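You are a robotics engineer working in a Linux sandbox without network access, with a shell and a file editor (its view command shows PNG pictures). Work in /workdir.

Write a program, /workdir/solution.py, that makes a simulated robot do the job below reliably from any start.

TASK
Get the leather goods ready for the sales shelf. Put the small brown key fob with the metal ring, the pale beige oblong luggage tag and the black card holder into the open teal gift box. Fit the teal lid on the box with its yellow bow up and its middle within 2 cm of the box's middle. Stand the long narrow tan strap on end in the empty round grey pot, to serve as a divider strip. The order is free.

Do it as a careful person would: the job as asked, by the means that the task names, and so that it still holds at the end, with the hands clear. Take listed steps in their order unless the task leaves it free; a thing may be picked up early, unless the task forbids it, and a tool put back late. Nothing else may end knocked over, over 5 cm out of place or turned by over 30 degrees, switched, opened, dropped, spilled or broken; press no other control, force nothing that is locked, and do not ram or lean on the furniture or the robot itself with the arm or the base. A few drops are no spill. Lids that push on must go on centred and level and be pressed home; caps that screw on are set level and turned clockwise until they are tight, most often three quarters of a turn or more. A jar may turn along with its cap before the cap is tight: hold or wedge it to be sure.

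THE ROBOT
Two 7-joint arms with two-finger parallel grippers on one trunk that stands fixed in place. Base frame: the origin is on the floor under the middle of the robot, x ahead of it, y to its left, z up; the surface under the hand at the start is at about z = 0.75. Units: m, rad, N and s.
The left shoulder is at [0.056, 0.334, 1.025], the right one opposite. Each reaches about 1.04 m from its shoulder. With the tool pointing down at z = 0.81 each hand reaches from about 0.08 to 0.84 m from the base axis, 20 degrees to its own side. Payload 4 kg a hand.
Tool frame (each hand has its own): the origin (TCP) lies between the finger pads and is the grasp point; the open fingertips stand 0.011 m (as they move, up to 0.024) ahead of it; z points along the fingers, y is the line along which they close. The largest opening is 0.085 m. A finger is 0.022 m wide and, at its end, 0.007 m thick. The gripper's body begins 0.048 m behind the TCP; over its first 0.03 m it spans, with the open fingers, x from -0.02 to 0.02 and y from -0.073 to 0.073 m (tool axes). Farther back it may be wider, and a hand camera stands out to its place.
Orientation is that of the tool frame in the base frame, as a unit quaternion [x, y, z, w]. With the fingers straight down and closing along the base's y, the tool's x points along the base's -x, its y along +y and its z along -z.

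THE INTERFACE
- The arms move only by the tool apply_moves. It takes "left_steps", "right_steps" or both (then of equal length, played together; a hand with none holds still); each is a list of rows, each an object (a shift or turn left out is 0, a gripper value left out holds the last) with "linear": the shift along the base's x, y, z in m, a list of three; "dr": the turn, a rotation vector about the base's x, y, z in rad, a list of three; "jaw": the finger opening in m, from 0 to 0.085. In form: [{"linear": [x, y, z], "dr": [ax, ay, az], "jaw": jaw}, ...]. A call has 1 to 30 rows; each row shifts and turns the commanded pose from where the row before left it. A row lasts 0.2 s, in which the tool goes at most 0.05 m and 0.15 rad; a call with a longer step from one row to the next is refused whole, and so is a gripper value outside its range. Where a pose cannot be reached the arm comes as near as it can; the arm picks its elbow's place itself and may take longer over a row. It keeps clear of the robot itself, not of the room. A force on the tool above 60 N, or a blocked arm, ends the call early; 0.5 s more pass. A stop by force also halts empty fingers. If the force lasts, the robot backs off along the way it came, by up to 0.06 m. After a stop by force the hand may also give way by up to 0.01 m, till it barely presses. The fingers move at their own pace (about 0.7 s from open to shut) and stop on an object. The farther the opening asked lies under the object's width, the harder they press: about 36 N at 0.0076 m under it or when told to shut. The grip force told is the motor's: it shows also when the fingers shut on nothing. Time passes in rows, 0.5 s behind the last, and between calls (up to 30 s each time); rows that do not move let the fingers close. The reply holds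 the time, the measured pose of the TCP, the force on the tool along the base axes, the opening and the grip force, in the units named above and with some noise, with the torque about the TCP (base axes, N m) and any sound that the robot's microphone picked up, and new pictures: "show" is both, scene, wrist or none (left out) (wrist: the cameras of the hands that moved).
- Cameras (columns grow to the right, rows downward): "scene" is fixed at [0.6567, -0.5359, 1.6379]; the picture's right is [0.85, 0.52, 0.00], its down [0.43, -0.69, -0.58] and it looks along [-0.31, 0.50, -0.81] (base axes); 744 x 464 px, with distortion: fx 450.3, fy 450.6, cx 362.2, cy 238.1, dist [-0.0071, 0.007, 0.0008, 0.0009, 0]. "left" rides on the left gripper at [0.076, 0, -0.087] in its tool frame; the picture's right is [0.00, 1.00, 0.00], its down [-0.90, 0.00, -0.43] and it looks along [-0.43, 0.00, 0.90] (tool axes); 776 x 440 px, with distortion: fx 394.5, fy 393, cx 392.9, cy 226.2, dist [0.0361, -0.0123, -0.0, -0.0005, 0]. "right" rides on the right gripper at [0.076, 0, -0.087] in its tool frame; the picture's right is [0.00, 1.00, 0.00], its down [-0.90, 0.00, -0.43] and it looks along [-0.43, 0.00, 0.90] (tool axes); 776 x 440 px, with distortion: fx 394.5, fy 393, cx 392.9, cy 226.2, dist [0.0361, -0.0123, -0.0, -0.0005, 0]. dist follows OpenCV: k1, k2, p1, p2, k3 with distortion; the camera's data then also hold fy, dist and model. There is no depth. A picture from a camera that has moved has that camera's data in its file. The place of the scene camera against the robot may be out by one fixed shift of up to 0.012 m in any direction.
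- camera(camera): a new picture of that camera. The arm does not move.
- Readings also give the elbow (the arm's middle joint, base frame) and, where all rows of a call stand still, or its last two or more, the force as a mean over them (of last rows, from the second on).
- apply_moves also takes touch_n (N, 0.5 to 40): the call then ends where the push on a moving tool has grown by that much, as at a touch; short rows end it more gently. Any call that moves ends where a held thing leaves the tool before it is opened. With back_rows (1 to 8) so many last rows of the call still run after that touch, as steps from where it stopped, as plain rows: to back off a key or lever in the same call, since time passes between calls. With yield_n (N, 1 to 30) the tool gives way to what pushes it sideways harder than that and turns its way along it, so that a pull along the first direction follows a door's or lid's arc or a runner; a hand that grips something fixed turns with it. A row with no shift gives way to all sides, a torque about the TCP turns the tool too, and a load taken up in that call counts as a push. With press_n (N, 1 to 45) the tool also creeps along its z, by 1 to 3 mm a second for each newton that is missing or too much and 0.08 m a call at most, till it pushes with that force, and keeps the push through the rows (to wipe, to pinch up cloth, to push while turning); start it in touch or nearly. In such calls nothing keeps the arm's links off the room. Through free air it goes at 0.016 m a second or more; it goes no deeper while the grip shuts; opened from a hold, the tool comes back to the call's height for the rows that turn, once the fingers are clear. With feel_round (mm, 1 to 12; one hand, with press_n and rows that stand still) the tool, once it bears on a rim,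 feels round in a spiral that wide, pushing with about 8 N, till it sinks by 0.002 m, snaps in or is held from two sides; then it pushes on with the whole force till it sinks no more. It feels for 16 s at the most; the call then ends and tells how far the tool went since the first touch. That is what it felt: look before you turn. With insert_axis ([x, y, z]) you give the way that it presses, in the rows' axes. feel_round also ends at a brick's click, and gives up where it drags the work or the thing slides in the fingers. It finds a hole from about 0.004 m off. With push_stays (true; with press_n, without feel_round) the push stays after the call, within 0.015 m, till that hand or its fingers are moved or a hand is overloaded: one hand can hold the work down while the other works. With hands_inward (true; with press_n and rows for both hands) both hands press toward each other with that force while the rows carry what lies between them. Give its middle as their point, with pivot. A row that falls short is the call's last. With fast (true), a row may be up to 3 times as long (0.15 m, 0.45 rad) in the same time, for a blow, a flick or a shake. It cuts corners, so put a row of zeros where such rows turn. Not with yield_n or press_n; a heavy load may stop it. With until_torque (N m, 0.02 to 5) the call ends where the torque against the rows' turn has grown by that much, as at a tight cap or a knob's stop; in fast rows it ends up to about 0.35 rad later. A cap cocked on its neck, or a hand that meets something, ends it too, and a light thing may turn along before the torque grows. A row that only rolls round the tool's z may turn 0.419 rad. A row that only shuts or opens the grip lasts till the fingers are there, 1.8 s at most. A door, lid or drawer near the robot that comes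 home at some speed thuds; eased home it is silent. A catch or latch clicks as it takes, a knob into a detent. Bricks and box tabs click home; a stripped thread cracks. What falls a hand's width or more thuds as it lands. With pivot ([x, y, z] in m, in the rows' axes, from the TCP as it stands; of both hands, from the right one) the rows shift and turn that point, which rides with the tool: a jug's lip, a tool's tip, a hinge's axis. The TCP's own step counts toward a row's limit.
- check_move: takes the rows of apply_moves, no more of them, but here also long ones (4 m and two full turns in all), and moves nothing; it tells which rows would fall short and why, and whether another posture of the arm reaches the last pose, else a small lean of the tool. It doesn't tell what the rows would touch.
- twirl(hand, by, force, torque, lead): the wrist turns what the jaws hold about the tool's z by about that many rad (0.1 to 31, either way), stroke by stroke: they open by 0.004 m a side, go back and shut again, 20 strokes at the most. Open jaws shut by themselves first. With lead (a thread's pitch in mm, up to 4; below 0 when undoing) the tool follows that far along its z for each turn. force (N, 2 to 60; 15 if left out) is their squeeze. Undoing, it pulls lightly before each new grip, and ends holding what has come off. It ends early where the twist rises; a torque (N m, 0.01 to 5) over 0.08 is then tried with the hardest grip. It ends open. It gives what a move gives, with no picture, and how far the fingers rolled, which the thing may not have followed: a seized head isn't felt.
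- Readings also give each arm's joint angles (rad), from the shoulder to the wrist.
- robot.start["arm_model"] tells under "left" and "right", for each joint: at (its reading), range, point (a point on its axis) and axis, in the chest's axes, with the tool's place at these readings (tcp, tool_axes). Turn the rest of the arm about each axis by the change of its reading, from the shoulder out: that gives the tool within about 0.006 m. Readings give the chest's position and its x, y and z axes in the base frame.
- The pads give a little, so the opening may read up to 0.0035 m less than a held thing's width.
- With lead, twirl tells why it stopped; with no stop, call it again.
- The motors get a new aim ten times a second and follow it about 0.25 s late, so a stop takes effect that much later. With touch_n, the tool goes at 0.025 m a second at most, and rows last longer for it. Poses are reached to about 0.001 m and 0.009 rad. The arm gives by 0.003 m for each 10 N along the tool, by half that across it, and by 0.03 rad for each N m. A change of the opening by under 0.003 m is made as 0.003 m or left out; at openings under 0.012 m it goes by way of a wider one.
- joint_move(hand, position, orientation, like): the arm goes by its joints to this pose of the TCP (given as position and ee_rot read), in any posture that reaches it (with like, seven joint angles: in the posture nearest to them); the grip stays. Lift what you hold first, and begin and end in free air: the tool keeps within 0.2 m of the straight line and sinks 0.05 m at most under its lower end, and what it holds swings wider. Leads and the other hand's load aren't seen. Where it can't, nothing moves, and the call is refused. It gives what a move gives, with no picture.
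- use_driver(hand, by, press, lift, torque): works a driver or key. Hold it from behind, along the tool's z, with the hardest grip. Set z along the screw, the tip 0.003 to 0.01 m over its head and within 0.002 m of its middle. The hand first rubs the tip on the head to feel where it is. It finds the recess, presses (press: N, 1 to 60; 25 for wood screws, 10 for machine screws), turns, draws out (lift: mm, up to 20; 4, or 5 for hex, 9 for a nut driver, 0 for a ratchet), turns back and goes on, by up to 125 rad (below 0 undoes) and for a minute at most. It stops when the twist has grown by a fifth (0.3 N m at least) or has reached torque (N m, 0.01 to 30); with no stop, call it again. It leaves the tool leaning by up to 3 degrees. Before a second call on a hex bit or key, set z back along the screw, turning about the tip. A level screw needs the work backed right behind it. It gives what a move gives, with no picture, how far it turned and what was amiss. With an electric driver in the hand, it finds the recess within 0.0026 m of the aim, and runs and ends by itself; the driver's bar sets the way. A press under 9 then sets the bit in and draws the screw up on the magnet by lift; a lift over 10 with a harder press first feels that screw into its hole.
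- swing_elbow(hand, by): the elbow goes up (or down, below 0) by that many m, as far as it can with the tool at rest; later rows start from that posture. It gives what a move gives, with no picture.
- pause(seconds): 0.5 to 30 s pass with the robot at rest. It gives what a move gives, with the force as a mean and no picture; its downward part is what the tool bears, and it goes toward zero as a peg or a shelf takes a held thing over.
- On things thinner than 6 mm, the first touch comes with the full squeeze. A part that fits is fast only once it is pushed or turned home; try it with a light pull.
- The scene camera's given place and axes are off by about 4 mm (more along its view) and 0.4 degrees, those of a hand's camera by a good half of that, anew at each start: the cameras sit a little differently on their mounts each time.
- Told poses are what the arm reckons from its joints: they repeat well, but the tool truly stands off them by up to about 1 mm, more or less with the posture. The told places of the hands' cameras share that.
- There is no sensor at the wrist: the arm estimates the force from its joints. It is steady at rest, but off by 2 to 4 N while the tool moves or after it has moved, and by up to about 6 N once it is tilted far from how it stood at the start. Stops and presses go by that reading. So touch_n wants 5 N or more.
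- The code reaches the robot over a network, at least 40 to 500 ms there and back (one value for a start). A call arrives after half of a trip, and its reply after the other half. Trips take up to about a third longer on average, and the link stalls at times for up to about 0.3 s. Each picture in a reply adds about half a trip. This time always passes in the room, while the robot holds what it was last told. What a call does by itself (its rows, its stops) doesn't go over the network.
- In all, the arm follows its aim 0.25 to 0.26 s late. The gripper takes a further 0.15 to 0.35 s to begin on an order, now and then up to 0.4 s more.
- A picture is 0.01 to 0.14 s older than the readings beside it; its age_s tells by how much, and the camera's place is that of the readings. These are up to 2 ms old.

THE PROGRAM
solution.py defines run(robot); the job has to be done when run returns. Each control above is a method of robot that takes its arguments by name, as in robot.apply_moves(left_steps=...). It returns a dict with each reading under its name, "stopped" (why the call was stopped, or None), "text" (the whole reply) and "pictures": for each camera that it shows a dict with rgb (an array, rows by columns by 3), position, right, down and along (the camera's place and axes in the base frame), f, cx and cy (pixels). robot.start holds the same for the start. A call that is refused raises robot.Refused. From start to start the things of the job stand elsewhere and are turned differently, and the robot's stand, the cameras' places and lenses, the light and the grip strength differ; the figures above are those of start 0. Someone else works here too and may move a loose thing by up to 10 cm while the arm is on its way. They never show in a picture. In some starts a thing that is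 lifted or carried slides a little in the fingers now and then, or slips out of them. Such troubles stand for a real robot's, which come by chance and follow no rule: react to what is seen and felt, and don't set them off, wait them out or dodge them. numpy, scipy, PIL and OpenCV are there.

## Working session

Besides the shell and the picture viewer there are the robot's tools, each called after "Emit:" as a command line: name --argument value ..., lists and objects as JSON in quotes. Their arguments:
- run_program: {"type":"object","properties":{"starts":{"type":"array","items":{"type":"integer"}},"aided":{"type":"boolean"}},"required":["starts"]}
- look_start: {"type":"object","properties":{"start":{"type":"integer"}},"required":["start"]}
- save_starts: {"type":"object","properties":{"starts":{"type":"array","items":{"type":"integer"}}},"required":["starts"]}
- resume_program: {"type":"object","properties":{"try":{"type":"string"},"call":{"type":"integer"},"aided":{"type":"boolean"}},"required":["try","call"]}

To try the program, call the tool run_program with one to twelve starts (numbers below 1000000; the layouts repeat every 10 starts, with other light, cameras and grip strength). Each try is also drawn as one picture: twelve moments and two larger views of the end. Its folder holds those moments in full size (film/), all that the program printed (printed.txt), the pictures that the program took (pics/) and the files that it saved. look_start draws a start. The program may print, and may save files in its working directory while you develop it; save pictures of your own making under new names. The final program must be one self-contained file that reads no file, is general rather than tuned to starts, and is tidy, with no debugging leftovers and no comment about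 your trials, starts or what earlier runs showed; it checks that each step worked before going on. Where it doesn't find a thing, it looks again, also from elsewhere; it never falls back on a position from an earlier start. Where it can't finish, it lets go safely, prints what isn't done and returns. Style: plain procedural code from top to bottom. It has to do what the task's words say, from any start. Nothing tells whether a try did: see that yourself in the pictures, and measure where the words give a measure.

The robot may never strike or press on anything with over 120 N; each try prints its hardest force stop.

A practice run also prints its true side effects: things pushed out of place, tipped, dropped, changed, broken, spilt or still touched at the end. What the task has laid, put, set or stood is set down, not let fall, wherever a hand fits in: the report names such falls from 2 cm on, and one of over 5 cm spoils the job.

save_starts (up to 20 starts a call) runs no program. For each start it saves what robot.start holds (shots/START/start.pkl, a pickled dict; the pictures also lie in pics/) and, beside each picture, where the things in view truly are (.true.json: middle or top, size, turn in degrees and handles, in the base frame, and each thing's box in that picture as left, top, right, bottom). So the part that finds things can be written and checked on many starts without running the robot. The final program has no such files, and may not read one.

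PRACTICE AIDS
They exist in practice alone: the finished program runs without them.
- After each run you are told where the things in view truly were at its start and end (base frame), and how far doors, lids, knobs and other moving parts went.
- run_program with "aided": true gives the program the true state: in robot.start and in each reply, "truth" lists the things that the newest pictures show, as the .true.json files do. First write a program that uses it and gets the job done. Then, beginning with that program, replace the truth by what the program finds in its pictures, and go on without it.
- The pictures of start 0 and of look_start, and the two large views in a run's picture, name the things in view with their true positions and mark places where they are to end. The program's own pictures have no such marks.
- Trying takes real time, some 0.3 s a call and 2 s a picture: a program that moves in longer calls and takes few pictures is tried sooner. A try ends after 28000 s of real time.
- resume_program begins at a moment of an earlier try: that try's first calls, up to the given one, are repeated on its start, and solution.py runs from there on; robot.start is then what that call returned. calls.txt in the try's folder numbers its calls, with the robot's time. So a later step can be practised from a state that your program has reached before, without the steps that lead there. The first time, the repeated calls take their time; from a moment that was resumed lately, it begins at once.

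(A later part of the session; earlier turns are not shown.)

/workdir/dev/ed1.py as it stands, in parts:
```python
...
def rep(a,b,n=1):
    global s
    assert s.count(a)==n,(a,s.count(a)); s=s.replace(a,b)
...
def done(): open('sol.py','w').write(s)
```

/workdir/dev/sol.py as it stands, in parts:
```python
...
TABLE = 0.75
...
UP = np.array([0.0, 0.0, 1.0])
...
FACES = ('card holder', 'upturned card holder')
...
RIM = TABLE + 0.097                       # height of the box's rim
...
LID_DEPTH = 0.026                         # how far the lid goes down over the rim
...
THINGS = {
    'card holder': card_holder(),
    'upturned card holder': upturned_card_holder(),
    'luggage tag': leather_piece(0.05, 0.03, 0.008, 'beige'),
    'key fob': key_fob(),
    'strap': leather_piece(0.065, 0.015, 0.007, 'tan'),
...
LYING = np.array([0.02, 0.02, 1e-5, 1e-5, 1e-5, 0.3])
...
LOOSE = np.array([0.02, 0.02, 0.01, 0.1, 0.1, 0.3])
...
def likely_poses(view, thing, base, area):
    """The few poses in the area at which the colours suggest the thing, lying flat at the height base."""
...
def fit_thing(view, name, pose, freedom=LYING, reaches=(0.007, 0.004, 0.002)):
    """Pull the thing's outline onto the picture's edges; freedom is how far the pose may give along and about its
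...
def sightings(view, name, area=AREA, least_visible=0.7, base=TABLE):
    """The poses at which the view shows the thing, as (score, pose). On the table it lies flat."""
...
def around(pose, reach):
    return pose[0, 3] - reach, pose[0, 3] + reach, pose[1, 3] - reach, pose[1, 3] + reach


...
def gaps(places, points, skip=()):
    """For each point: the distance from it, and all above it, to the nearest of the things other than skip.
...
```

View /workdir/view/s.png

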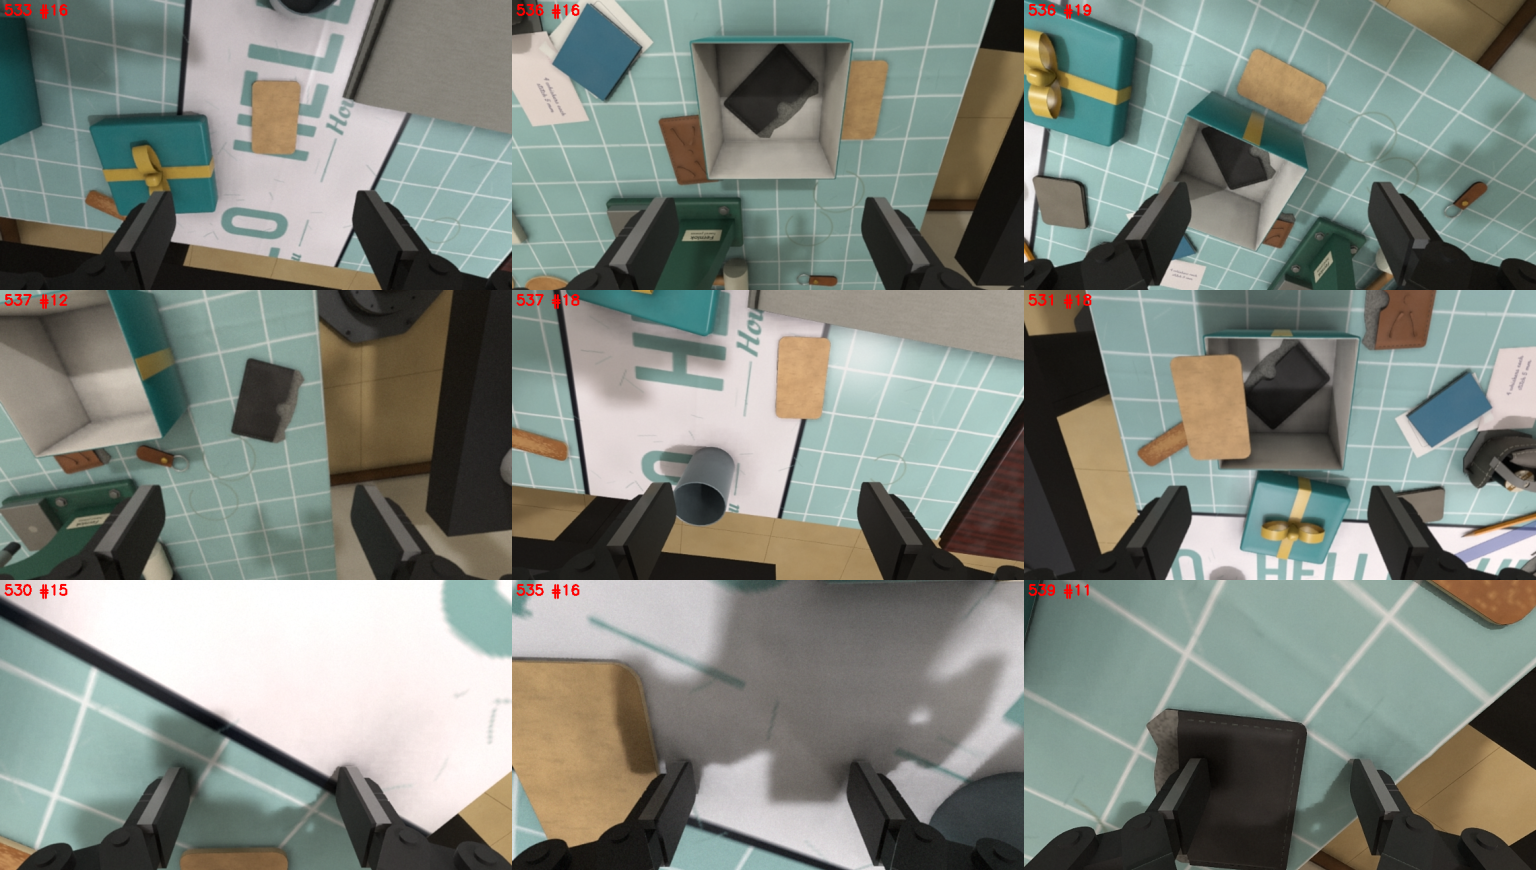

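```bash
cd /workdir && sed -n 110,250p dev/sol.py
```

```text
# A thing's frame lies on its underside, with x along its length.
#   half, height, body: the room that it takes up      period: the turn after which it looks the same
#   colour, core, z: its main colour, the half width of the area so coloured and the height of that area
#   marks: (points, colour, whether the points have that colour)
#   edge: its outline, across which tone @ contrast falls by more than step on the way out
#   foot: the height of the outline where a side faces the camera
#   notch: points in it and points beside it, which are darker

def leather_piece(half_x, half_y, corner, colour):
    return {
        'half': (half_x, half_y), 'height': 0.003, 'period': np.pi, 'colour': colour, 'core': half_y, 'z': 0.003,
        'body': sides(half_x, half_y, 0.003, corner / 2, 0.01)[:, :3],
        'marks': [(patch(half_x - 0.005, half_y - 0.004, 0.003, 8, 4), colour, True),
                  (sides(half_x + 0.005, half_y + 0.005, 0.003, 0.005, 0.009)[:, :3], colour, False)],
        'edge': sides(half_x, half_y, 0.0028, corner, 0.002), 'foot': 0.0002, 'contrast': (1, -1, 0), 'step': 0.2}


def key_fob():
    """Found by its leather part, which tapers from a round tail to the ring on the -x side."""
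    edge, tail = sides(0.025, 0.0107, 0.0028, 0.004, 0.002), circle(0.0114, 0.0028, 36) + [0.0136, 0, 0, 0, 0, 0]
    edge[:, 1] *= 1 + 5 * edge[:, 0]
    return {
        **leather_piece(0.025, 0.011, 0.006, 'brown'), 'half': (0.047, 0.0135), 'height': 0.007, 'period': 2 * np.pi,
        'body': np.vstack([patch(0.036, 0.0135, 0.003, 5, 2), patch(0.047, 0.005, 0.003, 2, 2)]),
        'edge': np.vstack([edge[edge[:, 0] < 0.0136], tail[tail[:, 0] > 0.015]])}


def card_holder():
    """Found by its black pocket; the thin grey flap stands out on the +y side."""
    edge = sides(0.0503, 0.0293, 0, 0.005, 0.002)
    edge[:, 2] = 0.0044 + edge[:, 1] * 0.062
    ring = sides(0.056, 0.035, 0.003, 0.005, 0.01)
    return {
        'half': (0.051, 0.04), 'height': 0.007, 'period': 2 * np.pi, 'colour': 'black', 'core': 0.029, 'z': 0.004,
        'body': np.vstack([lattice([-0.0505, 0.0505], [-0.028, 0, 0.035], [0.003]),
                           lattice([-0.041, 0, 0.041], [-0.0295, 0.044], [0.003])]),
        'marks': [(patch(0.045, 0.021, 0.004, 8, 5) - [0, 0.003, 0], 'black', True),
                  (ring[ring[:, 4] < 1, :3], 'black', False),
                  (patch(0.04, 0.002, 0.001, 8, 2) + [0, 0.036, 0], 'grey', True)],
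        'edge': edge[(edge[:, 4] < 1) | (abs(edge[:, 0]) > 0.04)], 'foot': 0.0005, 'contrast': (0, 0, -1), 'step': 0.2,
        'notch': (patch(0.004, 0.002, 0.003, 3, 3) + [0, 0.0255, 0],
                  lattice([-0.019, -0.016, 0.016, 0.019], [0.023, 0.026], [0.006]))}


def upturned_card_holder():
    """Black all over; the flap's wavy edge may lie on either side."""
    piece = leather_piece(0.0503, 0.0373, 0.008, 'black')
    edge = piece['edge'][(piece['edge'][:, 4] == 0) | (abs(piece['edge'][:, 0]) < 0.018)] + [0, 0, 0.002, 0, 0, 0]
    return {**piece, 'height': 0.007, 'z': 0.005, 'edge': edge, 'foot': 0.002, 'contrast': (0, 0, -1)}


def box_lid():
    """The ribbon runs along y."""
    plain = [-0.063, -0.05, -0.035, 0.035, 0.05, 0.063]
    edge = sides(0.0694, 0.0694, 0.027, 0.008)
    return {
        'half': (0.0695, 0.0695), 'height': 0.052, 'period': np.pi, 'colour': 'teal', 'core': 0.069, 'z': 0.029,
        'body': lattice([-0.0695, 0.0695], [-0.0695, 0.0695], [0, 0.028]),
        'marks': [(lattice(plain, plain, [0.029]), 'teal', True),
                  (lattice([-0.004, 0.004], [-0.063, -0.054, -0.045, 0.045, 0.054, 0.063], [0.029]), 'yellow', True),
                  (sides(0.09, 0.09, 0.012, 0.01, 0.02)[:, :3], 'teal', False)],
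        'edge': edge[abs(edge[:, 0]) > 0.013], 'foot': 0.0, 'contrast': (-1, 0, 0), 'step': 0.08}


def gift_box():
    """Found by its grey inside, which ends at the thin teal rim."""
    return {
        'half': (0.0655, 0.0655), 'height': 0.097, 'period': np.pi / 2, 'colour': 'grey', 'core': 0.064, 'z': 0.097,
        'body': lattice([-0.0655, 0.0655], [-0.0655, 0.0655], [0, 0.097]),
        'marks': [(sides(0.058, 0.058, 0.097, 0, 0.012)[:, :3], 'shaded grey', True),
                  (patch(0.04, 0.04, 0.097, 4, 4), 'mat', False),
                  (sides(0.07, 0.07, 0.097, 0, 0.012)[:, :3], 'grey', False)],
        'edge': sides(0.0641, 0.0641, 0.097, 0.003), 'contrast': (1, 0, 0), 'step': 0.06}


def round_pot():
    """Found by its dark mouth."""
    return {
        'half': (0, 0), 'radius': 0.032, 'height': 0.085, 'period': 0.1, 'colour': 'slate', 'core': 0.03, 'z': 0.085,
        'body': np.vstack([circle(0.032, 0, 12), circle(0.032, 0.085, 12)])[:, :3],
        'marks': [(np.vstack([circle(0.025, 0.085, 20), circle(0.012, 0.085, 8)])[:, :3], 'slate', True),
                  (circle(0.038, 0.085, 24)[:, :3], 'slate', False)],
        'edge': circle(0.031, 0.085, 60), 'contrast': (0, 0, -1), 'step': 0.2}


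THINGS = {
    'card holder': card_holder(),
    'upturned card holder': upturned_card_holder(),
    'luggage tag': leather_piece(0.05, 0.03, 0.008, 'beige'),
    'key fob': key_fob(),
    'strap': leather_piece(0.065, 0.015, 0.007, 'tan'),
    'lid': box_lid(),
    'box': gift_box(),
    'pot': round_pot(),
}

# How each is taken: its width in the fingers, the opening before, the height of the fingertips on it, the tool's
# skew and roll against it, and the choices of (shift along the thing, tilt), best first.
UPRIGHT = ((0, 0), (0, 0.2), (0, -0.2))
GRIPS = {
    'card holder': {'width': 0.0592, 'open': 0.07, 'z': 0, 'skew': 0, 'roll': -0.035, 'choices': UPRIGHT},
    'upturned card holder': {'width': 0.0745, 'open': 0.085, 'z': 0, 'skew': 0, 'roll': 0, 'choices': ((0.033, 0.4),)},
    'luggage tag': {'width': 0.0595, 'open': 0.072, 'z': 0, 'skew': 0, 'roll': 0, 'choices': UPRIGHT},
    'key fob': {'width': 0.0224, 'open': 0.036, 'z': 0, 'skew': 0, 'roll': 0, 'choices': UPRIGHT},
    'strap': {'width': 0.0295, 'open': 0.044, 'z': 0, 'skew': 0, 'roll': 0, 'choices': ((-0.04, -0.26), (-0.04, -0.1))},
    'lid': {'width': 0.018, 'open': 0.04, 'z': 0.029, 'skew': 0.13, 'roll': 0, 'choices': ((0, 0),)},
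}


# ---------------------------------------------------------------- the hand

def fingertip(width):
    """How far the fingertips stand ahead of the tool's origin at this opening."""
    return np.sqrt(0.0575 ** 2 - (width / 2 - 0.0055) ** 2) - 0.033


def finger_blocks(width):
    """Both fingers as tapered blocks in the tool frame; each end of a block is (x0, x1, y0, y1, z)."""
    tip, pad, knuckle = fingertip(width), width / 2, 0.063 + width * 0.07
    finger = [((-0.011, 0.011, pad, pad + 0.007, tip), (-0.011, 0.011, pad, pad + 0.015, tip - 0.035)),
              ((-0.014, 0.014, pad, pad + 0.015, tip - 0.033), (-0.014, 0.014, pad, pad + 0.031, tip - 0.047)),
              ((-0.014, 0.014, pad, pad + 0.031, tip - 0.047), (-0.014, 0.014, 0.03, knuckle, -0.07)),
              ((-0.02, 0.02, pad + 0.006, pad + 0.018, tip - 0.04), (-0.02, 0.02, 0.008, 0.025, -0.078)),
              ((-0.014, 0.014, 0.03, knuckle, -0.07), (-0.014, 0.014, 0.03, knuckle, -0.09))]
    return finger + [[(x0, x1, -y1, -y0, z) for x0, x1, y0, y1, z in block] for block in finger]


def hand_points(width):
    """Points that fill the fingers, the palm, the camera and the wrist."""
    body = [((-0.0375, 0.0375, -0.0375, 0.0375, -0.075), (-0.046, 0.046, -0.046, 0.046, -0.135)),
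            ((-0.065, 0.096, -0.021, 0.021, -0.082), (-0.065, 0.096, -0.021, 0.021, -0.12)),
            ((-0.046, 0.08, -0.046, 0.046, -0.135), (-0.046, 0.08, -0.046, 0.046, -0.17))]
    points = []
    for front, back in np.array(finger_blocks(width) + body):
        for x0, x1, y0, y1, z in np.linspace(front, back, 2 + int(abs(front[4] - back[4]) / 0.012)):
            points.append(lattice(np.linspace(x0, x1, 2 + int((x1 - x0) / 0.016)),
                                  np.linspace(y0, y1, 2 + int((y1 - y0) / 0.016)), [z]))
    return np.vstack(points)


def stance_pose(stance):
```

```bash
cd /workdir && sed -n 293,368p dev/sol.py; sed -n 436,546p dev/sol.py; sed -n 686,840p dev/sol.py; sed -n 877,927p dev/sol.py
```

```text
# ---------------------------------------------------------------- pictures

def project(view, points):
    local = (np.asarray(points) - view['eye']) @ view['axes']
    depth = np.maximum(local[..., 2], 0.01)
    x, y = np.clip(local[..., 0] / depth, -1.8, 1.8), np.clip(local[..., 1] / depth, -1.8, 1.8)
    k1, k2, p1, p2, k3 = view['dist']
    r2 = np.minimum(x * x + y * y, 2)
    gain = 1 + r2 * (k1 + r2 * (k2 + r2 * k3))
    return np.stack([view['cx'] + view['f'] * (x * gain + 2 * p1 * x * y + p2 * (r2 + 2 * x * x)),
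                     view['cy'] + view['fy'] * (y * gain + p1 * (r2 + 2 * y * y) + 2 * p2 * x * y)], -1)


def sample(image, pixels):
    pixels = pixels.astype(np.float32)
    return cv2.remap(image, pixels[..., 0], pixels[..., 1], cv2.INTER_LINEAR)


def mask_at(mask, pixels):
    """The mask at these pixels, False outside the picture."""
    column, row = np.moveaxis(np.rint(pixels).astype(int), -1, 0)
    inside = (column >= 0) & (column < mask.shape[1]) & (row >= 0) & (row < mask.shape[0])
    return inside & mask[np.where(inside, row, 0), np.where(inside, column, 0)]


def level_grid(step, z=TABLE, area=AREA):
    x, y = np.meshgrid(np.arange(area[0], area[1], step), np.arange(area[2], area[3], step))
    return np.stack([x, y, np.full(x.shape, z)], -1)


def hide(view, corners, margin):
    """The view without the pixels that the hull of these corners covers."""
    mask = view['clear'].astype(np.uint8)
    hull = cv2.convexHull(np.rint(project(view, corners)).astype(np.int32))
    cv2.fillConvexPoly(mask, hull, 0)
    cv2.polylines(mask, [hull], True, 0, 2 * margin)
    return {**view, 'clear': mask > 0}


def remount(view, mount):
    """The view after a small shift and turn of the camera on its mount."""
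    return {**view, 'eye': view['eye'] + view['axes'] @ mount[:3], 'axes': view['axes'] @ turn(mount[3:])}


def tones_of(rgb, mat):
    """The picture as (log R/G, log B/G, log G), counted from the mat's. Where red is clipped, it is judged by blue."""
    red, green, blue = cv2.split(np.log(cv2.GaussianBlur(rgb.astype(np.float32), (0, 0), 0.7) + 4))
    tone = np.dstack([red - green, blue - green, green]) - np.float32(mat)
    clipped = red > np.log(254)
    tone[clipped, 0] = np.maximum(tone[clipped, 0], np.minimum(0.5, 0.19 - 0.7 * tone[clipped, 1]))
    return tone


def make_view(picture, tool, width, mount, mat):
    """A picture's tones, with its camera and the pixels that the fingers leave clear."""
    tone = tones_of(picture['rgb'], mat)
    view = remount({
        'eye': np.array(picture['position'], float),
        'axes': np.array([picture['right'], picture['down'], picture['along']], float).T,
        'f': picture['f'], 'fy': picture.get('fy', picture['f']), 'cx': picture['cx'], 'cy': picture['cy'],
        'dist': picture.get('dist', [0.0] * 5), 'tool': tool, 'tone': tone,
        'clear': np.pad(np.ones(np.array(tone.shape[:2]) - 2, bool), 1)}, mount)
    for block in finger_blocks(width):
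        view = hide(view, carry(tool, np.vstack([lattice(end[:2], end[2:4], end[4:]) for end in block])), 3)
    return view


def coloured(view, colour):
    return (cv2.inRange(view['tone'], *COLOURS[colour]) > 0) & view['clear']


def light_at(view, points):
    """The brightness of those of the points that are in view."""
    pixels = project(view, points)
    return sample(view['tone'], pixels[None])[0, mask_at(view['clear'], pixels), 2]



def colour_agreement(view, thing, poses):
    """For each pose: how well the colours agree with the thing's marks, and which share of it is in view."""
    agreement, seen = [], []
    for points, colour, wanted in thing['marks']:
        pixels = project(view, points @ poses[:, :3, :3].transpose(0, 2, 1) + poses[:, None, :3, 3])
        clear = mask_at(view['clear'], pixels)
        right = clear & (mask_at(coloured(view, colour), pixels) == wanted)
        agreement.append((right.sum(1) + 1) / (clear.sum(1) + 1))
        seen.append(clear.mean(1))
    return np.prod(agreement, 0), seen[0]


def likely_poses(view, thing, base, area):
    """The few poses in the area at which the colours suggest the thing, lying flat at the height base."""
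    step = thing['core'] / 10 + 0.002
    grid = level_grid(step, base + thing['z'], area)
    pixels, size = project(view, grid), (int(thing['core'] * 1.6 / step) | 1,) * 2
    shown = cv2.blur(mask_at(coloured(view, thing['colour']), pixels).astype(np.float32), size)
    clear = cv2.blur(mask_at(view['clear'], pixels).astype(np.float32), size)
    spots = grid[(shown > 0.45 * clear) & (clear > 0.1)] - UP * thing['z']
    if not len(spots):
        return []
    yaws = np.arange(0, thing['period'], 0.11)
    poses = np.tile([flat_pose(np.zeros(3), yaw) for yaw in yaws], (len(spots), 1, 1))
    poses[:, :3, 3] = np.repeat(spots, len(yaws), 0)
    agreement, seen = np.hstack([colour_agreement(view, thing, poses[i:i + 5000]) for i in range(0, len(poses), 5000)])
    score, found = agreement * np.minimum(1, seen / 0.6), []
    while len(found) < 4 and score.max() > 0.2:
        found.append(poses[score.argmax()])
        near = np.linalg.norm(poses[:, :3, 3] - found[-1][:3, 3], axis=1) < 0.02
        score[near & (poses[:, :3, 0] @ found[-1][:3, 0] > 0)] = 0
    return found


def find_edges(view, thing, pose, reach):
    """Search across the thing's outline for the picture's edges. For each point of the outline this gives the point,
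    the edge's pixel, the direction of the search, the pixels to a millimetre, and whether it is visible and found."""
    edge, normal = thing['edge'][:, :3].copy(), thing['edge'][:, 3:] @ pose[:3, :3].T
    edge[np.sum((view['eye'] - carry(pose, edge)) * normal, 1) > 0, 2] = thing.get('foot', thing['z'])
    points = carry(pose, edge)
    pixels = project(view, points)
    along = project(view, points + np.cross(pose[:3, 2], normal) * 0.001) - pixels
    across = along[:, ::-1] * [1, -1] / np.maximum(np.linalg.norm(along, axis=1, keepdims=True), 1e-9)
    per_mm = np.sum((project(view, points + normal * 0.001) - pixels) * across, 1)
    across *= np.sign(per_mm)[:, None]
    span = int(2 * max(2, reach * 1000 * np.median(abs(per_mm)))) + 4
    line = pixels[:, None] + np.arange(-span, span + 1)[:, None] / 2 * across[:, None]
    clear, profile = mask_at(view['clear'], line), sample(view['tone'] @ np.float32(thing['contrast']), line)
    fall = (profile[:, :-6] - profile[:, 6:]) * (clear[:, :-6] & clear[:, 6:])
    peak = fall[:, 1:-1].argmax(1) + 1
    before, top, after = (fall[np.arange(len(edge)), peak + k] for k in (-1, 0, 1))
    fine = np.clip((after - before) / (2 * np.maximum(2 * top - before - after, 1e-6)), -1, 1)
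    visible = clear[:, span - 4:span + 5].all(1)
    target = pixels + ((peak + 3 - span + fine) / 2)[:, None] * across
    return edge, target, across, abs(per_mm), visible, visible & (top > thing['step'])


def fit_thing(view, name, pose, freedom=LYING, reaches=(0.007, 0.004, 0.002)):
    """Pull the thing's outline onto the picture's edges; freedom is how far the pose may give along and about its
    axes. Returns the pose, how well outline and colours agree (0 to 1) and the share of the outline in view."""
    thing, start, change = THINGS[name], pose, np.zeros(6)
    for reach in reaches:
        edge, target, across, per_mm, visible, found = find_edges(view, thing, pose, reach)
        if found.sum() < 10:
            return pose, 0.0, visible.mean()

        def misfit(change):
            pixels = project(view, carry(start @ pose_of(change[:3], turn(change[3:])), edge))
            return np.r_[np.sum((pixels - target) * across, 1)[found], change / freedom]

        scale = max(0.7, reach * 250 * np.median(per_mm))
        change = least_squares(misfit, change, loss='cauchy', f_scale=scale, x_scale=freedom).x
        pose = start @ pose_of(change[:3], turn(change[3:]))
    fitting = np.sum(abs(misfit(change)[:-6]) < np.maximum(1, reach * 500 * per_mm[found])) / visible.sum()
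    return pose, fitting * colour_agreement(view, thing, pose[None])[0][0], visible.mean()


def notch_shows(view, thing, pose):
    if 'notch' not in thing:
        return True
    inside, beside = (np.median(sample(view['tone'], project(view, carry(pose, [points])))[0, :, 2])
                      for points in thing['notch'])
    return inside > beside + 0.2


def sightings(view, name, area=AREA, least_visible=0.7, base=TABLE):
    """The poses at which the view shows the thing, as (score, pose). On the table it lies flat."""
    found = []
    for pose in likely_poses(view, THINGS[name], base, area):
        if base > TABLE:
            pose, _, _ = fit_thing(view, name, pose, LOOSE, (0.014, 0.01))
        pose, quality, visible = fit_thing(view, name, pose, LOOSE if base > TABLE else LYING)
        enough = 0.45 if name in TALL else 0.45 + 1.5 * (1 - visible)
        if quality > enough and visible > least_visible and notch_shows(view, THINGS[name], pose):
            found.append((quality * visible, pose))
    return found


def best_of(found):
    """The pose of the best sighting; sightings at the same place back each other up."""
    scores, poses = (np.array(column) for column in zip(*found))
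    together = np.linalg.norm(poses[:, None, :3, 3] - poses[:, :3, 3], axis=2) < 0.01
    return poses[np.argmax(4 * scores + together @ scores)]


def around(pose, reach):
    return pose[0, 3] - reach, pose[0, 3] + reach, pose[1, 3] - reach, pose[1, 3] + reach


def past_tall_things(job, view, name=None):
    """The view without what the tops of the box, the lid and the pot cover, unless the thing is one of these."""
    for tall in TALL:
        if name not in TALL and tall in job['where']:
            body = THINGS[tall]['body']
            view = hide(view, carry(job['where'][tall], body[body[:, 2] > 0]), 2)
    return view


def map_table(job, view):
    """Add to the map where the view shows the bare table, and return those pixels."""
    view = past_tall_things(job, view)
    bare = (coloured(view, 'mat') | coloured(view, 'white')).astype(np.uint8)
    bare = cv2.morphologyEx(bare, cv2.MORPH_CLOSE, np.ones((11, 11), np.uint8)) > 0
    job['table'] = job['table'] | mask_at(bare, project(view, level_grid(CELL)))
    return bare


def survey(job):
    """Look over the table with both hands, calibrate their cameras on it and note where the things are."""
    shots = {hand: [] for hand in SIDE}
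    for stance in SURVEY:
        move_both(job, stance)
        for hand in SIDE:
            shots[hand].append(snapshot(job, hand))
    move_both(job, REST)
    for hand in SIDE:
        views = [make_view(*shot, np.zeros(6), np.zeros(3)) for shot in shots[hand]]
        job['mat'][hand], job['mount'][hand] = mat_tone(views), find_mount(views)
        job['survey'] += [make_view(*shot, job['mount'][hand], job['mat'][hand]) for shot in shots[hand][:3]]
    for name in (*TALL, *GOODS, 'strap'):
        found = [sighting for view in job['survey'] for sighting in sightings(past_tall_things(job, view, name), name)]
        if found:
            job['where'][name] = job['surveyed'][name] = best_of(found)
    for view in job['survey']:
        view['bare'] = map_table(job, view)


def near(job, name, target):
    return all(thing in job['where'] for thing in (name, target)) and np.linalg.norm(
        job['where'][name][:2, 3] - job['where'][target][:2, 3]) < 0.15


def notice(job, view, name, least_visible=0.7):
    """Note where the view shows the thing, if it does: near its last place if that is known, else anywhere.
    A poor likeness of a piece counts only on what was bare table. Once they have been moved, the lid may lie on the
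    box and the card holder on either face."""
    area = around(job['where'][name], 0.16) if name in job['where'] else AREA
    for face in FACES if name in FACES and FACES[0] in job['moved'] else [name]:
        found = sightings(past_tall_things(job, view, name), face, area, least_visible)
        found = [(score, pose) for score, pose in found if name in TALL or score > 0.7
                 or is_table(job, carry(pose, THINGS[face]['marks'][0][0])).mean() > 0.5]
        if name == 'lid' and name in job['moved'] and 'box' in job['where']:
            found += sightings(view, name, around(job['where']['box'], 0.14), least_visible, RIM - LID_DEPTH / 2)
        if found:
            job['where'].pop(name, None)
            job['where'][face] = best_of(found)
            return True
    return False


def look_down(job, hand, position, yaw):
    travel(job, hand, drawn_in(hand, np.r_[position[:2], CLEAR + 0.03, yaw, 0, 0]), 0.085)
    view = look(job, hand)
    map_table(job, view)
    return view


def nearer_hand(position):
    return 'left' if position[1] > 0 else 'right'


def find_stray(job, views, name):
    """The middle of a patch of the piece's colour that the views show over what was bare table, or None.
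    This finds a piece that leans on something or lies askew on it."""
    thing, last = THINGS[name], job['where'][name]
    ground = level_grid(0.004, TABLE, around(last, 0.16))
    points = ground + np.arange(0.003, 0.07, 0.005)[:, None, None, None] * UP
    votes = sum(mask_at(coloured(view, thing['colour']), project(view, points)).astype(int) for view in views)
    votes *= is_open(job, ground.reshape(-1, 3), [name, 'lid']).reshape(ground.shape[:2])
    for least in (4, 3, 2):
        level = (votes >= least).sum((1, 2)).argmax()
        _, patches = cv2.connectedComponents((votes[level] >= least).astype(np.uint8))
        sizes = np.bincount(patches.ravel(), minlength=2)[1:]
        if sizes.max() * 0.004 ** 2 > thing['half'][0] * thing['core']:
            return points[level][patches == sizes.argmax() + 1].mean(0)
    return None


def search(job, name):
    """Look for the thing from all sides of its last place, square to the box's walls, then over the whole table.
    A piece that has slipped and doesn't lie flat is slid to open table, to be found there next time."""
    hand, views = 'left', []
    if name in job['where']:
        last = job['where'][name][:3, 3]
        hand = nearer_hand(last)
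        first = nearest(yaw_of(job['where'].get('box', np.eye(4))), np.pi / 2, wrist_yaw(hand, last, 0.8))
        for yaw in first + SIDE[hand] * np.arange(4) * np.pi / 2:
            spot = last - 0.07 * heading(yaw)
            views.append(look_down(job, hand, spot, np.clip(yaw, *sorted(wrist_yaw(hand, spot, np.array([0.2, 6]))))))
            if notice(job, views[-1], name):
                return True
        stray = find_stray(job, views, name) if name in job['moved'] and name != 'lid' else None
        if stray is not None:
            job['where'][name] = flat_pose(np.r_[stray[:2], TABLE], yaw_of(job['where'][name]))
            make_room(job, hand, name, stray[2] - TABLE + 0.02)
            return False
        del job['where'][name]
    for hand in (hand, other(hand)):
        for stance in LOOKOUTS:
            travel(job, hand, mirrored(hand, stance), 0.085)
            if notice(job, look(job, hand), name):
                return True
    return False


def look_over(job, hand, name, yaw):
    """Look at the thing from above, and at the tall things round it. Returns the view if it shows the thing."""
    view = look_down(job, hand, job['where'][name][:3, 3], yaw)
    for tall in TALL:
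        covered = 'lid' in job['moved'] and tall != 'pot' and near(job, 'lid', 'box')
        if tall != name and tall in job['where'] and not covered:
            notice(job, view, tall)
    return view if notice(job, view, name) else None


# ---------------------------------------------------------------- planning

def gaps(places, points, skip=()):
    """For each point: the distance from it, and all above it, to the nearest of the things other than skip.
    Inside a thing it is below zero."""
    least = np.full(len(points), 0.03)
    for name, pose in places.items():
        if name not in skip:
            thing, local = THINGS[name], (points - pose[:3, 3]) @ pose[:3, :3]
            out = abs(local[:, :2]) - thing['half']
            beside = np.hypot(*np.maximum(out, 0).T) + np.minimum(out.max(1), 0) - thing.get('radius', 0)
            least = np.minimum(least, np.maximum(beside, local[:, 2] - thing['height']))
    return least


def room(job, points, skip):
    return gaps(job['where'], points, skip).min()


def stack_of(job, name):
    """The piece and what it lies on: flat pieces that it overlaps, or the lid if its middle is over that."""
    pose, stack = job['where'][name], [name]
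    inner = carry(pose, patch(THINGS[name]['half'][0] - 0.003, THINGS[name]['core'] - 0.003, 0, 9, 5))
    for below, place in job['where'].items():
        points = pose[None, :3, 3] if below == 'lid' else inner
        if below not in ('box', 'pot') and gaps({below: place}, points).min() < 0:
            stack.append(below)
    return stack

def touching(spot, angles, width):
    """The stance in which the fingertips, so far open, just touch a level surface with their middle at the spot."""
    axes = stance_pose(np.r_[0, 0, 0, angles])[:3, :3]
    tips = patch(0.011, width / 2 + 0.005, fingertip(width), 2, 2) @ axes.T
    return np.r_[spot[:2] - tips.mean(0)[:2], spot[2] - tips[:, 2].min(), angles]


def grasps(job, hand, name, pose, skip):
    """The ways to take the thing at this pose, best first, as (cost, the hand's room to all but skip, stance)."""
    grip, found = GRIPS[name], []
    points = hand_points(grip['open'])
    for flip in (0, np.pi):
        for rank, (along, tilt) in enumerate(grip['choices']):
            angles = grip['skew'] + flip, tilt, grip['roll'] * np.cos(flip)
            tool = pose @ stance_pose(touching(heading(flip) * along + UP * grip['z'], angles, grip['open']))
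            stance, placed = stance_of(tool, wrist_yaw(hand, pose[:3, 3], np.pi)), carry(tool, points)
            free, turned = room(job, placed, skip), abs(stance[3] - wrist_yaw(hand, pose[:3, 3], 0))
            cost = max(0, 1 - free / 0.015) + 0.5 * (rank > 0) + 2 * risk(job, placed) + 0.05 * abs(turned - 1.9)
            if 0.1 < turned < 2 * np.pi - 0.2:
                found.append((cost, free, stance))
    return sorted(found, key=lambda grasp: grasp[0])


def failures(stances, stance, slack=np.inf):
    """How many of the failed stances are near this one, and turned by less than slack against it."""
    return sum(np.linalg.norm(stance[:2] - failed[:2]) < 0.1 and np.linalg.norm(stance[3:] - failed[3:]) < slack
               for failed in stances)


def choose_grasp(job, hand, name):
    """The best and least tried way to take the thing; None if it is a piece that had better be slid elsewhere."""
    options = grasps(job, hand, name, job['where'][name], stack_of(job, name))
    for _, free, stance in sorted(options, key=lambda grasp: failures(job['failed'], grasp[2], 0.1)):
        hopeless = name != 'lid' and failures(job['failed'], stance) >= 2
        if free > 0.005 and not hopeless and in_reach(job, hand, [at_height(stance, CLEAR - 0.03), stance]):
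            return stance
    return None


def plan_grasp(job, name, target):
    """The hand that is to take the thing, and how. The other hand steps in where only it can; if neither can, this
    gives the hand that is nearer to the thing, and None."""
    first = choose_hand(job, name, target)
    for hand in (other(first), first):
        rest(job, hand)
    for hand in (first, other(first)):
        stance = choose_grasp(job, hand, name)
        if stance is not None:
            return hand, stance
    return nearer_hand(job['where'][name][:3, 3]), None
```

```bash
cd /workdir && cat dev/inject.py dev/buildi.sh dev/build.sh dev/ed1.py dev/bres.sh
```

```text
# ================= fault injection (development only)
_rng = np.random.default_rng(); _left = {n: 3 for n in GOODS}; _left.update({'strap': 2, 'lid': 0, 'upturned card holder': 1})
_mv2 = move
def move(job, hand, *path, **k):
    load = job['loads'].get(hand)
    if len(path) > 2 and load and _left[load['name']] > 0 and (load['name'] != 'luggage tag' or len(path) > 6):
        name = load['name']; _left[name] -= 1; kind = 'wall'
        path = list(path)
        if name == 'strap':
            st = steps_along([job['aim'][hand], *path]); i = len(st) - _rng.integers(2, 11); kind = 'pivot'
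        elif name == 'lid':
            st = steps_along([job['aim'][hand], *path]); i = len(st) - _rng.integers(2, 7); kind = 'lid'
        else:
            lid = job['where']['lid'][:3, 3]
            if _rng.random() < P_LID and np.hypot(*from_shoulder(hand, lid)[:2]) < 0.66:
                kind = 'onlid'; spot = np.r_[(lid + heading(_rng.uniform(0, 6.3)) * _rng.uniform(0.02, 0.1))[:2], path[2][2:]]
                st = steps_along([job['aim'][hand], *path[:3], spot]); st = np.vstack([st, st[-1:], st[-1:], st[-1:]]); i = len(st) - 3
            else:
                box = job['where']['box'][:3, 3]; d = _rng.uniform(0.075, 0.135); out = path[-3] - path[-2]; out /= np.linalg.norm(out)
                a = steps_along([job['aim'][hand], *path[:-3], path[-2] + out * (d + 0.04)]); i = len(a)
                st = np.vstack([a, [path[-2] + out * (d - 0.04 * j) for j in range(3)]]); kind += ' %.3f' % d
        st = st[:i + 3]; rows = rows_along(st); rows[i - 1]['jaw'] = min(0.085, GRIPS[name]['width'] + 0.025)
        for part in (rows[:-8], rows[-8:]):
            for j in range(0, len(part), 30):
                job['reading'] = job['robot'].apply_moves(**{hand + '_steps': part[j:j + 30]})
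                if job['reading']['stopped']: break
            if job['reading']['stopped']: break
        arrived(job, hand, st[-1]); settle(job, hand); _say('INJECT', name, kind, _f(st[i]), job['reading']['stopped'])
        return False
    return _mv2(job, hand, *path, **k)
#!/bin/sh
cd /workdir && cat dev/sol.py dev/wrap.py dev/inject.py > solution.py && echo "$1" >> solution.py && python -c "import ast;ast.parse(open('solution.py').read())"
#!/bin/sh
cd /workdir && cat dev/sol.py dev/wrap.py > solution.py && python -c "import ast;ast.parse(open('solution.py').read())"
import re
s=open('sol.py').read()
def rep(a,b,n=1):
    global s
    assert s.count(a)==n,(a,s.count(a)); s=s.replace(a,b)
def fn(name,new):
    global s
    m=re.search(r'^def %s\(.*?(?=^\n\n(?:def |# ---|[A-Z_]+ = )|\Z)'%name,s,re.S|re.M); assert m,name
    s=s[:m.start()]+(new.strip('\n')+'\n' if new else '')+s[m.end()+(0 if new else 2):]
def done(): open('sol.py','w').write(s)
#!/bin/sh
# bres.sh RUN SHOT NAME
cd /workdir
case "$3" in strap) A="('strap','pot',stand_strap,strap_stands)";; lid) A="('lid','box',close_box,lid_is_on)";; *) A="('$3','box',pack,lies_in_box)";; esac
(cat dev/sol.py dev/wrap.py; echo "SRC='$1'; SHOT=$2; MOVED=['$3']+(['lid'] if '$3'=='strap' else []); ARGS=$A"; cat dev/x5.py) > solution.py
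t=$(grep -E "shot $2 " runs/$1/log.txt | awk '{print $1}'); awk -v t=$t '$2>=t-1.2 && $2<=t+1 && $4=="camera"' runs/$1/calls.txt
```

```bash
cd /workdir/dev && grep -n "^LYING\|^LOOSE\|^GRIPPED" sol.py; cat > e12.py <<'E'
from ed1 import *
import ed1
rep('''    """The poses at which the view shows the thing, as (score, pose). On the table it lies flat."""
    found = []
    for pose in likely_poses(view, THINGS[name], base, area):
        if base > TABLE:
            pose, _, _ = fit_thing(view, name, pose, LOOSE, (0.014, 0.01))
        pose, quality, visible = fit_thing(view, name, pose, LOOSE if base > TABLE else LYING)
''','''    """The poses at which the view shows the thing, as (score, pose). All but a lid on the box lie flat."""
    found, loose = [], name == 'lid' and base > TABLE
    for pose in likely_poses(view, THINGS[name], base, area):
        if loose:
            pose, _, _ = fit_thing(view, name, pose, LOOSE, (0.014, 0.01))
        pose, quality, visible = fit_thing(view, name, pose, LOOSE if loose else LYING)
''')
rep('''def notice(job, view, name, least_visible=0.7):
    """Note where the view shows the thing, if it does: near its last place if that is known, else anywhere.
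    A poor likeness of a piece counts only on what was bare table. Once they have been moved, the lid may lie on the
    box and the card holder on either face."""
''','''def atop_box(job, view, name):
    """The sightings of the lid on the box, or of a piece that has slipped and lies across its rim."""
    if 'box' not in job['where']:
        return []
    box = job['where']['box']
    if name == 'lid':
        return sightings(view, name, around(box, 0.14), base=RIM - LID_DEPTH / 2)
    return [(score, pose) for score, pose in sightings(view, name, around(box, 0.1), base=RIM)
            if abs(gaps({'box': box}, pose[None, :3, 3] - 0.05 * UP)[0] + 0.012) < 0.022]


def notice(job, view, name, least_visible=0.7):
    """Note where the view shows the thing, if it does: near its last place if that is known, else anywhere.
    A poor likeness of a piece counts only on what was bare table. Once it has been moved, a thing may lie on top of
    the box, and the card holder on either face."""
''')
rep('''        if name == 'lid' and name in job['moved'] and 'box' in job['where']:
            found += sightings(view, name, around(job['where']['box'], 0.14), least_visible, RIM - LID_DEPTH / 2)
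''','''        if name != 'strap' and (name in job['moved'] or name == FACES[1]):
            found += atop_box(job, view, face)
''')
done()
E
grep -n "notice(" sol.py; grep -n "stack_of\|'moved'" sol.py; ls ../runs | sed 's/_.*//' | sort | uniq -c | tr '\n' ' '; cat chk.py; sed -n 1,40p rs.py
```

```text
433:LYING = np.array([0.02, 0.02, 1e-5, 1e-5, 1e-5, 0.3])
434:GRIPPED = np.array([0.02, 0.02, 0.01, 1e-5, 0.1, 0.3])
435:LOOSE = np.array([0.02, 0.02, 0.01, 0.1, 0.1, 0.3])
729:def notice(job, view, name, least_visible=0.7):
786:            if notice(job, views[-1], name):
797:            if notice(job, look(job, hand), name):
808:            notice(job, view, tall)
809:    return view if notice(job, view, name) else None
1247:    elif not notice(job, view, 'box', 0.4):
734:    for face in FACES if name in FACES and FACES[0] in job['moved'] else [name]:
738:        if name == 'lid' and name in job['moved'] and 'box' in job['where']:
788:        stray = find_stray(job, views, name) if name in job['moved'] and name != 'lid' else None
806:        covered = 'lid' in job['moved'] and tall != 'pot' and near(job, 'lid', 'box')
831:def stack_of(job, name):
908:    options = grasps(job, hand, name, job['where'][name], stack_of(job, name))
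937:    pose, thing, stack, found = job['where'][name], THINGS[name], stack_of(job, name), []
963:    fist, tips, stack, found = hand_points(0), patch(0.011, 0.006, fingertip(0), 2, 2), stack_of(job, name), []
1161:    job['moved'].add(name)
1436:        if name in job['moved'] and near(job, name, target) and check(job, name):
1449:        'where': {}, 'moved': set(),                    # the things' poses, and those that a hand has gripped
      1 002       1 003       1 004       2 005       1 006       2 007       2 008      10 009       2 010       1 011       2 012      10 013       5 014       1 015      10 016      10 017       6 018       6 019       1 020       1 021      10 022       1 023       1 024       1 025       1 026       1 027       1 028       1 029       1 030      10 031      10 032       5 034       3 035       4 036       2 037      10 038       1 039       2 040      10 041       2 042       4 043      10 044       1 045 # for each try of a run: the last picture of the open box from above, and the last picture of the pot
import sys; sys.path.insert(0,'/workdir/dev')
from rp import *
from multiprocessing import Pool
def one(run):
    t=Try(run); n=len(t.files)
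    box=best_of([s for i in range(6) for s in sightings(t.view(i),'box')]); pick=None
    for i in range(10,n):
        tool=t.shot(i)[1]
        if tool[2,3]>0.95 and np.linalg.norm(tool[:2,3]-box[:2,3])<0.11:
            v=t.view(i); f=sightings(v,'box',around(box,0.12))
            if f and np.linalg.norm(tool[:2,3]-best_of(f)[:2,3])<0.04: pick=i,project(v,carry(best_of(f),[0,0,0.05]))
    i,(x,y)=pick; x=int(np.clip(x,150,626)); y=int(np.clip(y,150,290))
    a=t.rgb(i)[y-150:y+150,x-150:x+150].copy()
    return label(a,f'{run[-3:]} #{i}/{n}'), label(t.rgb(n-1)[60:360,238:538].copy(),run[-3:])
runs=sorted(os.path.basename(r) for r in glob.glob(f'/workdir/runs/{sys.argv[1]}_start*'))
with Pool(2) as p: res=p.map(one,runs)
sv('s',tile([a for a,b in res]+[b for a,b in res],5,1))
import sys, pickle, importlib, numpy as np, cv2
sys.path.insert(0,'/workdir/dev')
import sol
from sol import *
np.set_printoptions(precision=4, suppress=True, linewidth=200)
class Run:
    def __init__(s, name):
        s.d = pickle.load(open(f'/workdir/runs/{name}/shots.pkl','rb')); s.shots = s.d['shots']
    def rgb(s, i): return cv2.imdecode(s.shots[i]['pic']['png'], 1)
    def view(s, i):
        sh = s.shots[i]; p = dict(sh['pic']); p['rgb'] = s.rgb(i)
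        return sol.make_view(p, sh['tool'], sh['w'], s.d['mount'][sh['hand']], s.d['mat'][sh['hand']])
def sv(name, im): cv2.imwrite(f'/workdir/view/{name}.png', np.ascontiguousarray(im[..., ::-1]))
def tile(ims, cols=2, scale=1):
    ims = [cv2.resize(i, None, fx=scale, fy=scale, interpolation=cv2.INTER_AREA) if scale != 1 else i for i in ims]
    while len(ims) % cols: ims.append(np.zeros_like(ims[0]))
    return np.vstack([np.hstack(ims[i:i+cols]) for i in range(0, len(ims), cols)])
def label(im, t):
    im = im.copy(); cv2.putText(im, str(t), (6, 22), 0, 0.7, (255, 0, 0), 2); return im
def draw(im, view, pts, col=(255,0,255), r=1):
    for p in sol.project(view, pts): cv2.circle(im, (int(round(p[0]*16)), int(round(p[1]*16))), r*16, col, -1, cv2.LINE_AA, 4)
    return im
if __name__ == '__main__':
    r = Run(sys.argv[1]); ids = [int(a) for a in sys.argv[2:]]
    sv('s', tile([label(r.rgb(i), i) for i in ids], 2 if len(ids) < 7 else 3, 1 if len(ids) < 7 else 0.66))
def edges(im,v,name,pose,reach):
    e,t,a,pm,vis,f=find_edges(v,THINGS[name],pose,reach)
    draw(im,v,carry(pose,e),(255,0,255),1)
    for p in t[f]: cv2.circle(im,(int(p[0]),int(p[1])),1,(255,255,0),-1)
    return im
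def shot_before(run,pat):
    import re
    last=None; out=[]
    for l in open(f'/workdir/runs/{run}/log.txt'):
        m=re.search(r' shot (\d+)',l)
        if m: last=int(m.group(1))
        elif re.search(pat,l): out.append((last,l.strip()))
    return out
```

```bash
cd /workdir/dev && sed -n 929,980p sol.py; cat x5.py | head -40; nproc
```

```text
def vain_slides(job, name):
    """The earlier slides that left the piece where it is, as (stance, shift)."""
    here = job['where'][name][:3, 3]
    return [(stance, shift) for place, stance, shift in job['slid'] if np.linalg.norm(here - place) < 0.015]


def slide_shifts(job, hand, name):
    """Shifts that bring a flat piece to open table where the hand has room to take it, best first, as (cost, shift)."""
    pose, thing, stack, found = job['where'][name], THINGS[name], stack_of(job, name), []
    body, outline = carry(pose, thing['body']), carry(pose, sides(*np.add(thing['half'], 0.012), 0, 0, 0.01)[:, :3])
    for distance in (0.02, 0.035, 0.05, 0.07, 0.09, 0.13):
        for way in np.arange(16) * np.pi / 8:
            shift = heading(way) * distance
            passed = np.vstack([body + shift * share for share in (0.25, 0.5, 0.75, 1)])
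            if room(job, passed, stack) > min(room(job, body, stack), 0.008) - 0.001:
                free = max(grasp[1] for grasp in grasps(job, hand, name, pose_of(shift) @ pose, [name]))
                taken = sum(1 - is_open(job, outline + shift * share, [name]).mean() for share in (0.5, 1, 1))
                tried = sum(vain @ heading(way) > 0.4 * np.linalg.norm(vain) for _, vain in vain_slides(job, name))
                far = max(0, np.hypot(*from_shoulder(hand, pose[:3, 3] + shift)[:2]) - REACH + 0.09)
                if free > 0.012:
                    found.append((5 * distance - 20 * min(free, 0.022) + taken + tried / 2 + 10 * far, shift))
    return sorted(found, key=lambda slide: slide[0])


def pressing_spot(job, name, shift):
    """Where to press on a flat piece to slide it: a little ahead of its middle, but not where it lies on something."""
    pose, thing = job['where'][name], THINGS[name]
    spots = carry(pose, np.vstack([thing['marks'][0][0], [0, 0, thing['z']]]) * [0.8, 0.6, 1])
    ahead = pose[:3, 3] + shift / np.linalg.norm(shift) * thing['core'] / 2
    return spots[np.argmin(np.linalg.norm(spots - ahead, axis=1) + ~is_open(job, spots, [name]))]


def slides(job, hand, name):
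    """Ways to slide a flat piece with the lowest edge of the shut fingertips, best first, as (cost, stance, shift)."""
    fist, tips, stack, found = hand_points(0), patch(0.011, 0.006, fingertip(0), 2, 2), stack_of(job, name), []
    tried = [stance for stance, _ in vain_slides(job, name)]
    for cost, shift in slide_shifts(job, hand, name)[:8]:
        spot = pressing_spot(job, name, shift)
        for turned in np.arange(0.4, 4.4, 0.2):
            for lean in ((0, 0), (0.3, 0), (-0.3, 0), (0, 0.55), (0, -0.55)):
                angles = wrist_yaw(hand, spot, turned), *lean
                corners = carry(stance_pose(np.r_[0, 0, 0, angles]), tips)
                stance = np.r_[spot - corners[corners[:, 2] < corners[:, 2].min() + 0.001].mean(0), angles]
                placed = carry(stance_pose(stance), fist)
                placed = np.vstack([placed, placed + shift / 2, placed + shift])
                free = room(job, placed, stack)
                if free > 0.002:
                    found.append((cost - 20 * min(free, 0.015) + abs(sum(lean)) / 3 + abs(turned - 1.9) / 50
                                  + risk(job, placed) + failures(tried, stance, 0.5) / 2, stance, shift))
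    return sorted(found, key=lambda slide: slide[0])



def _run(robot):
    d = _pk.load(open('/workdir/runs/%s/shots.pkl' % SRC, 'rb')); S = d['shots']
    job = {'robot': robot, 'reading': robot.start, 'aim': {}, 'mount': d['mount'], 'mat': d['mat'], 'survey': [], 'surveyed': dict(S[10]['where']),
           'table': False, 'where': dict(S[10]['where']), 'loads': {}, 'failed': [], 'slid': [], 'moved': set(MOVED)}
    _L['job'] = job
    for i in range(6):
        pass
    for s in [s for h in SIDE for s in [s for s in S[:10] if s['hand'] == h][:3]]:
        v = make_view({**s['pic'], 'rgb': cv2.imdecode(s['pic']['png'], 1)}, s['tool'], s['w'], d['mount'][s['hand']], d['mat'][s['hand']])
        v['bare'] = map_table(job, v); job['survey'].append(v)
    job['where'] = dict(S[SHOT]['where']); _L['shots'] += S[:11]
    for hand in SIDE:
        p = tool_pose(job, hand); job['aim'][hand] = stance_of(p, wrist_yaw(hand, p[:3, 3], np.pi))
    print(achieve(job, *ARGS))
2
```

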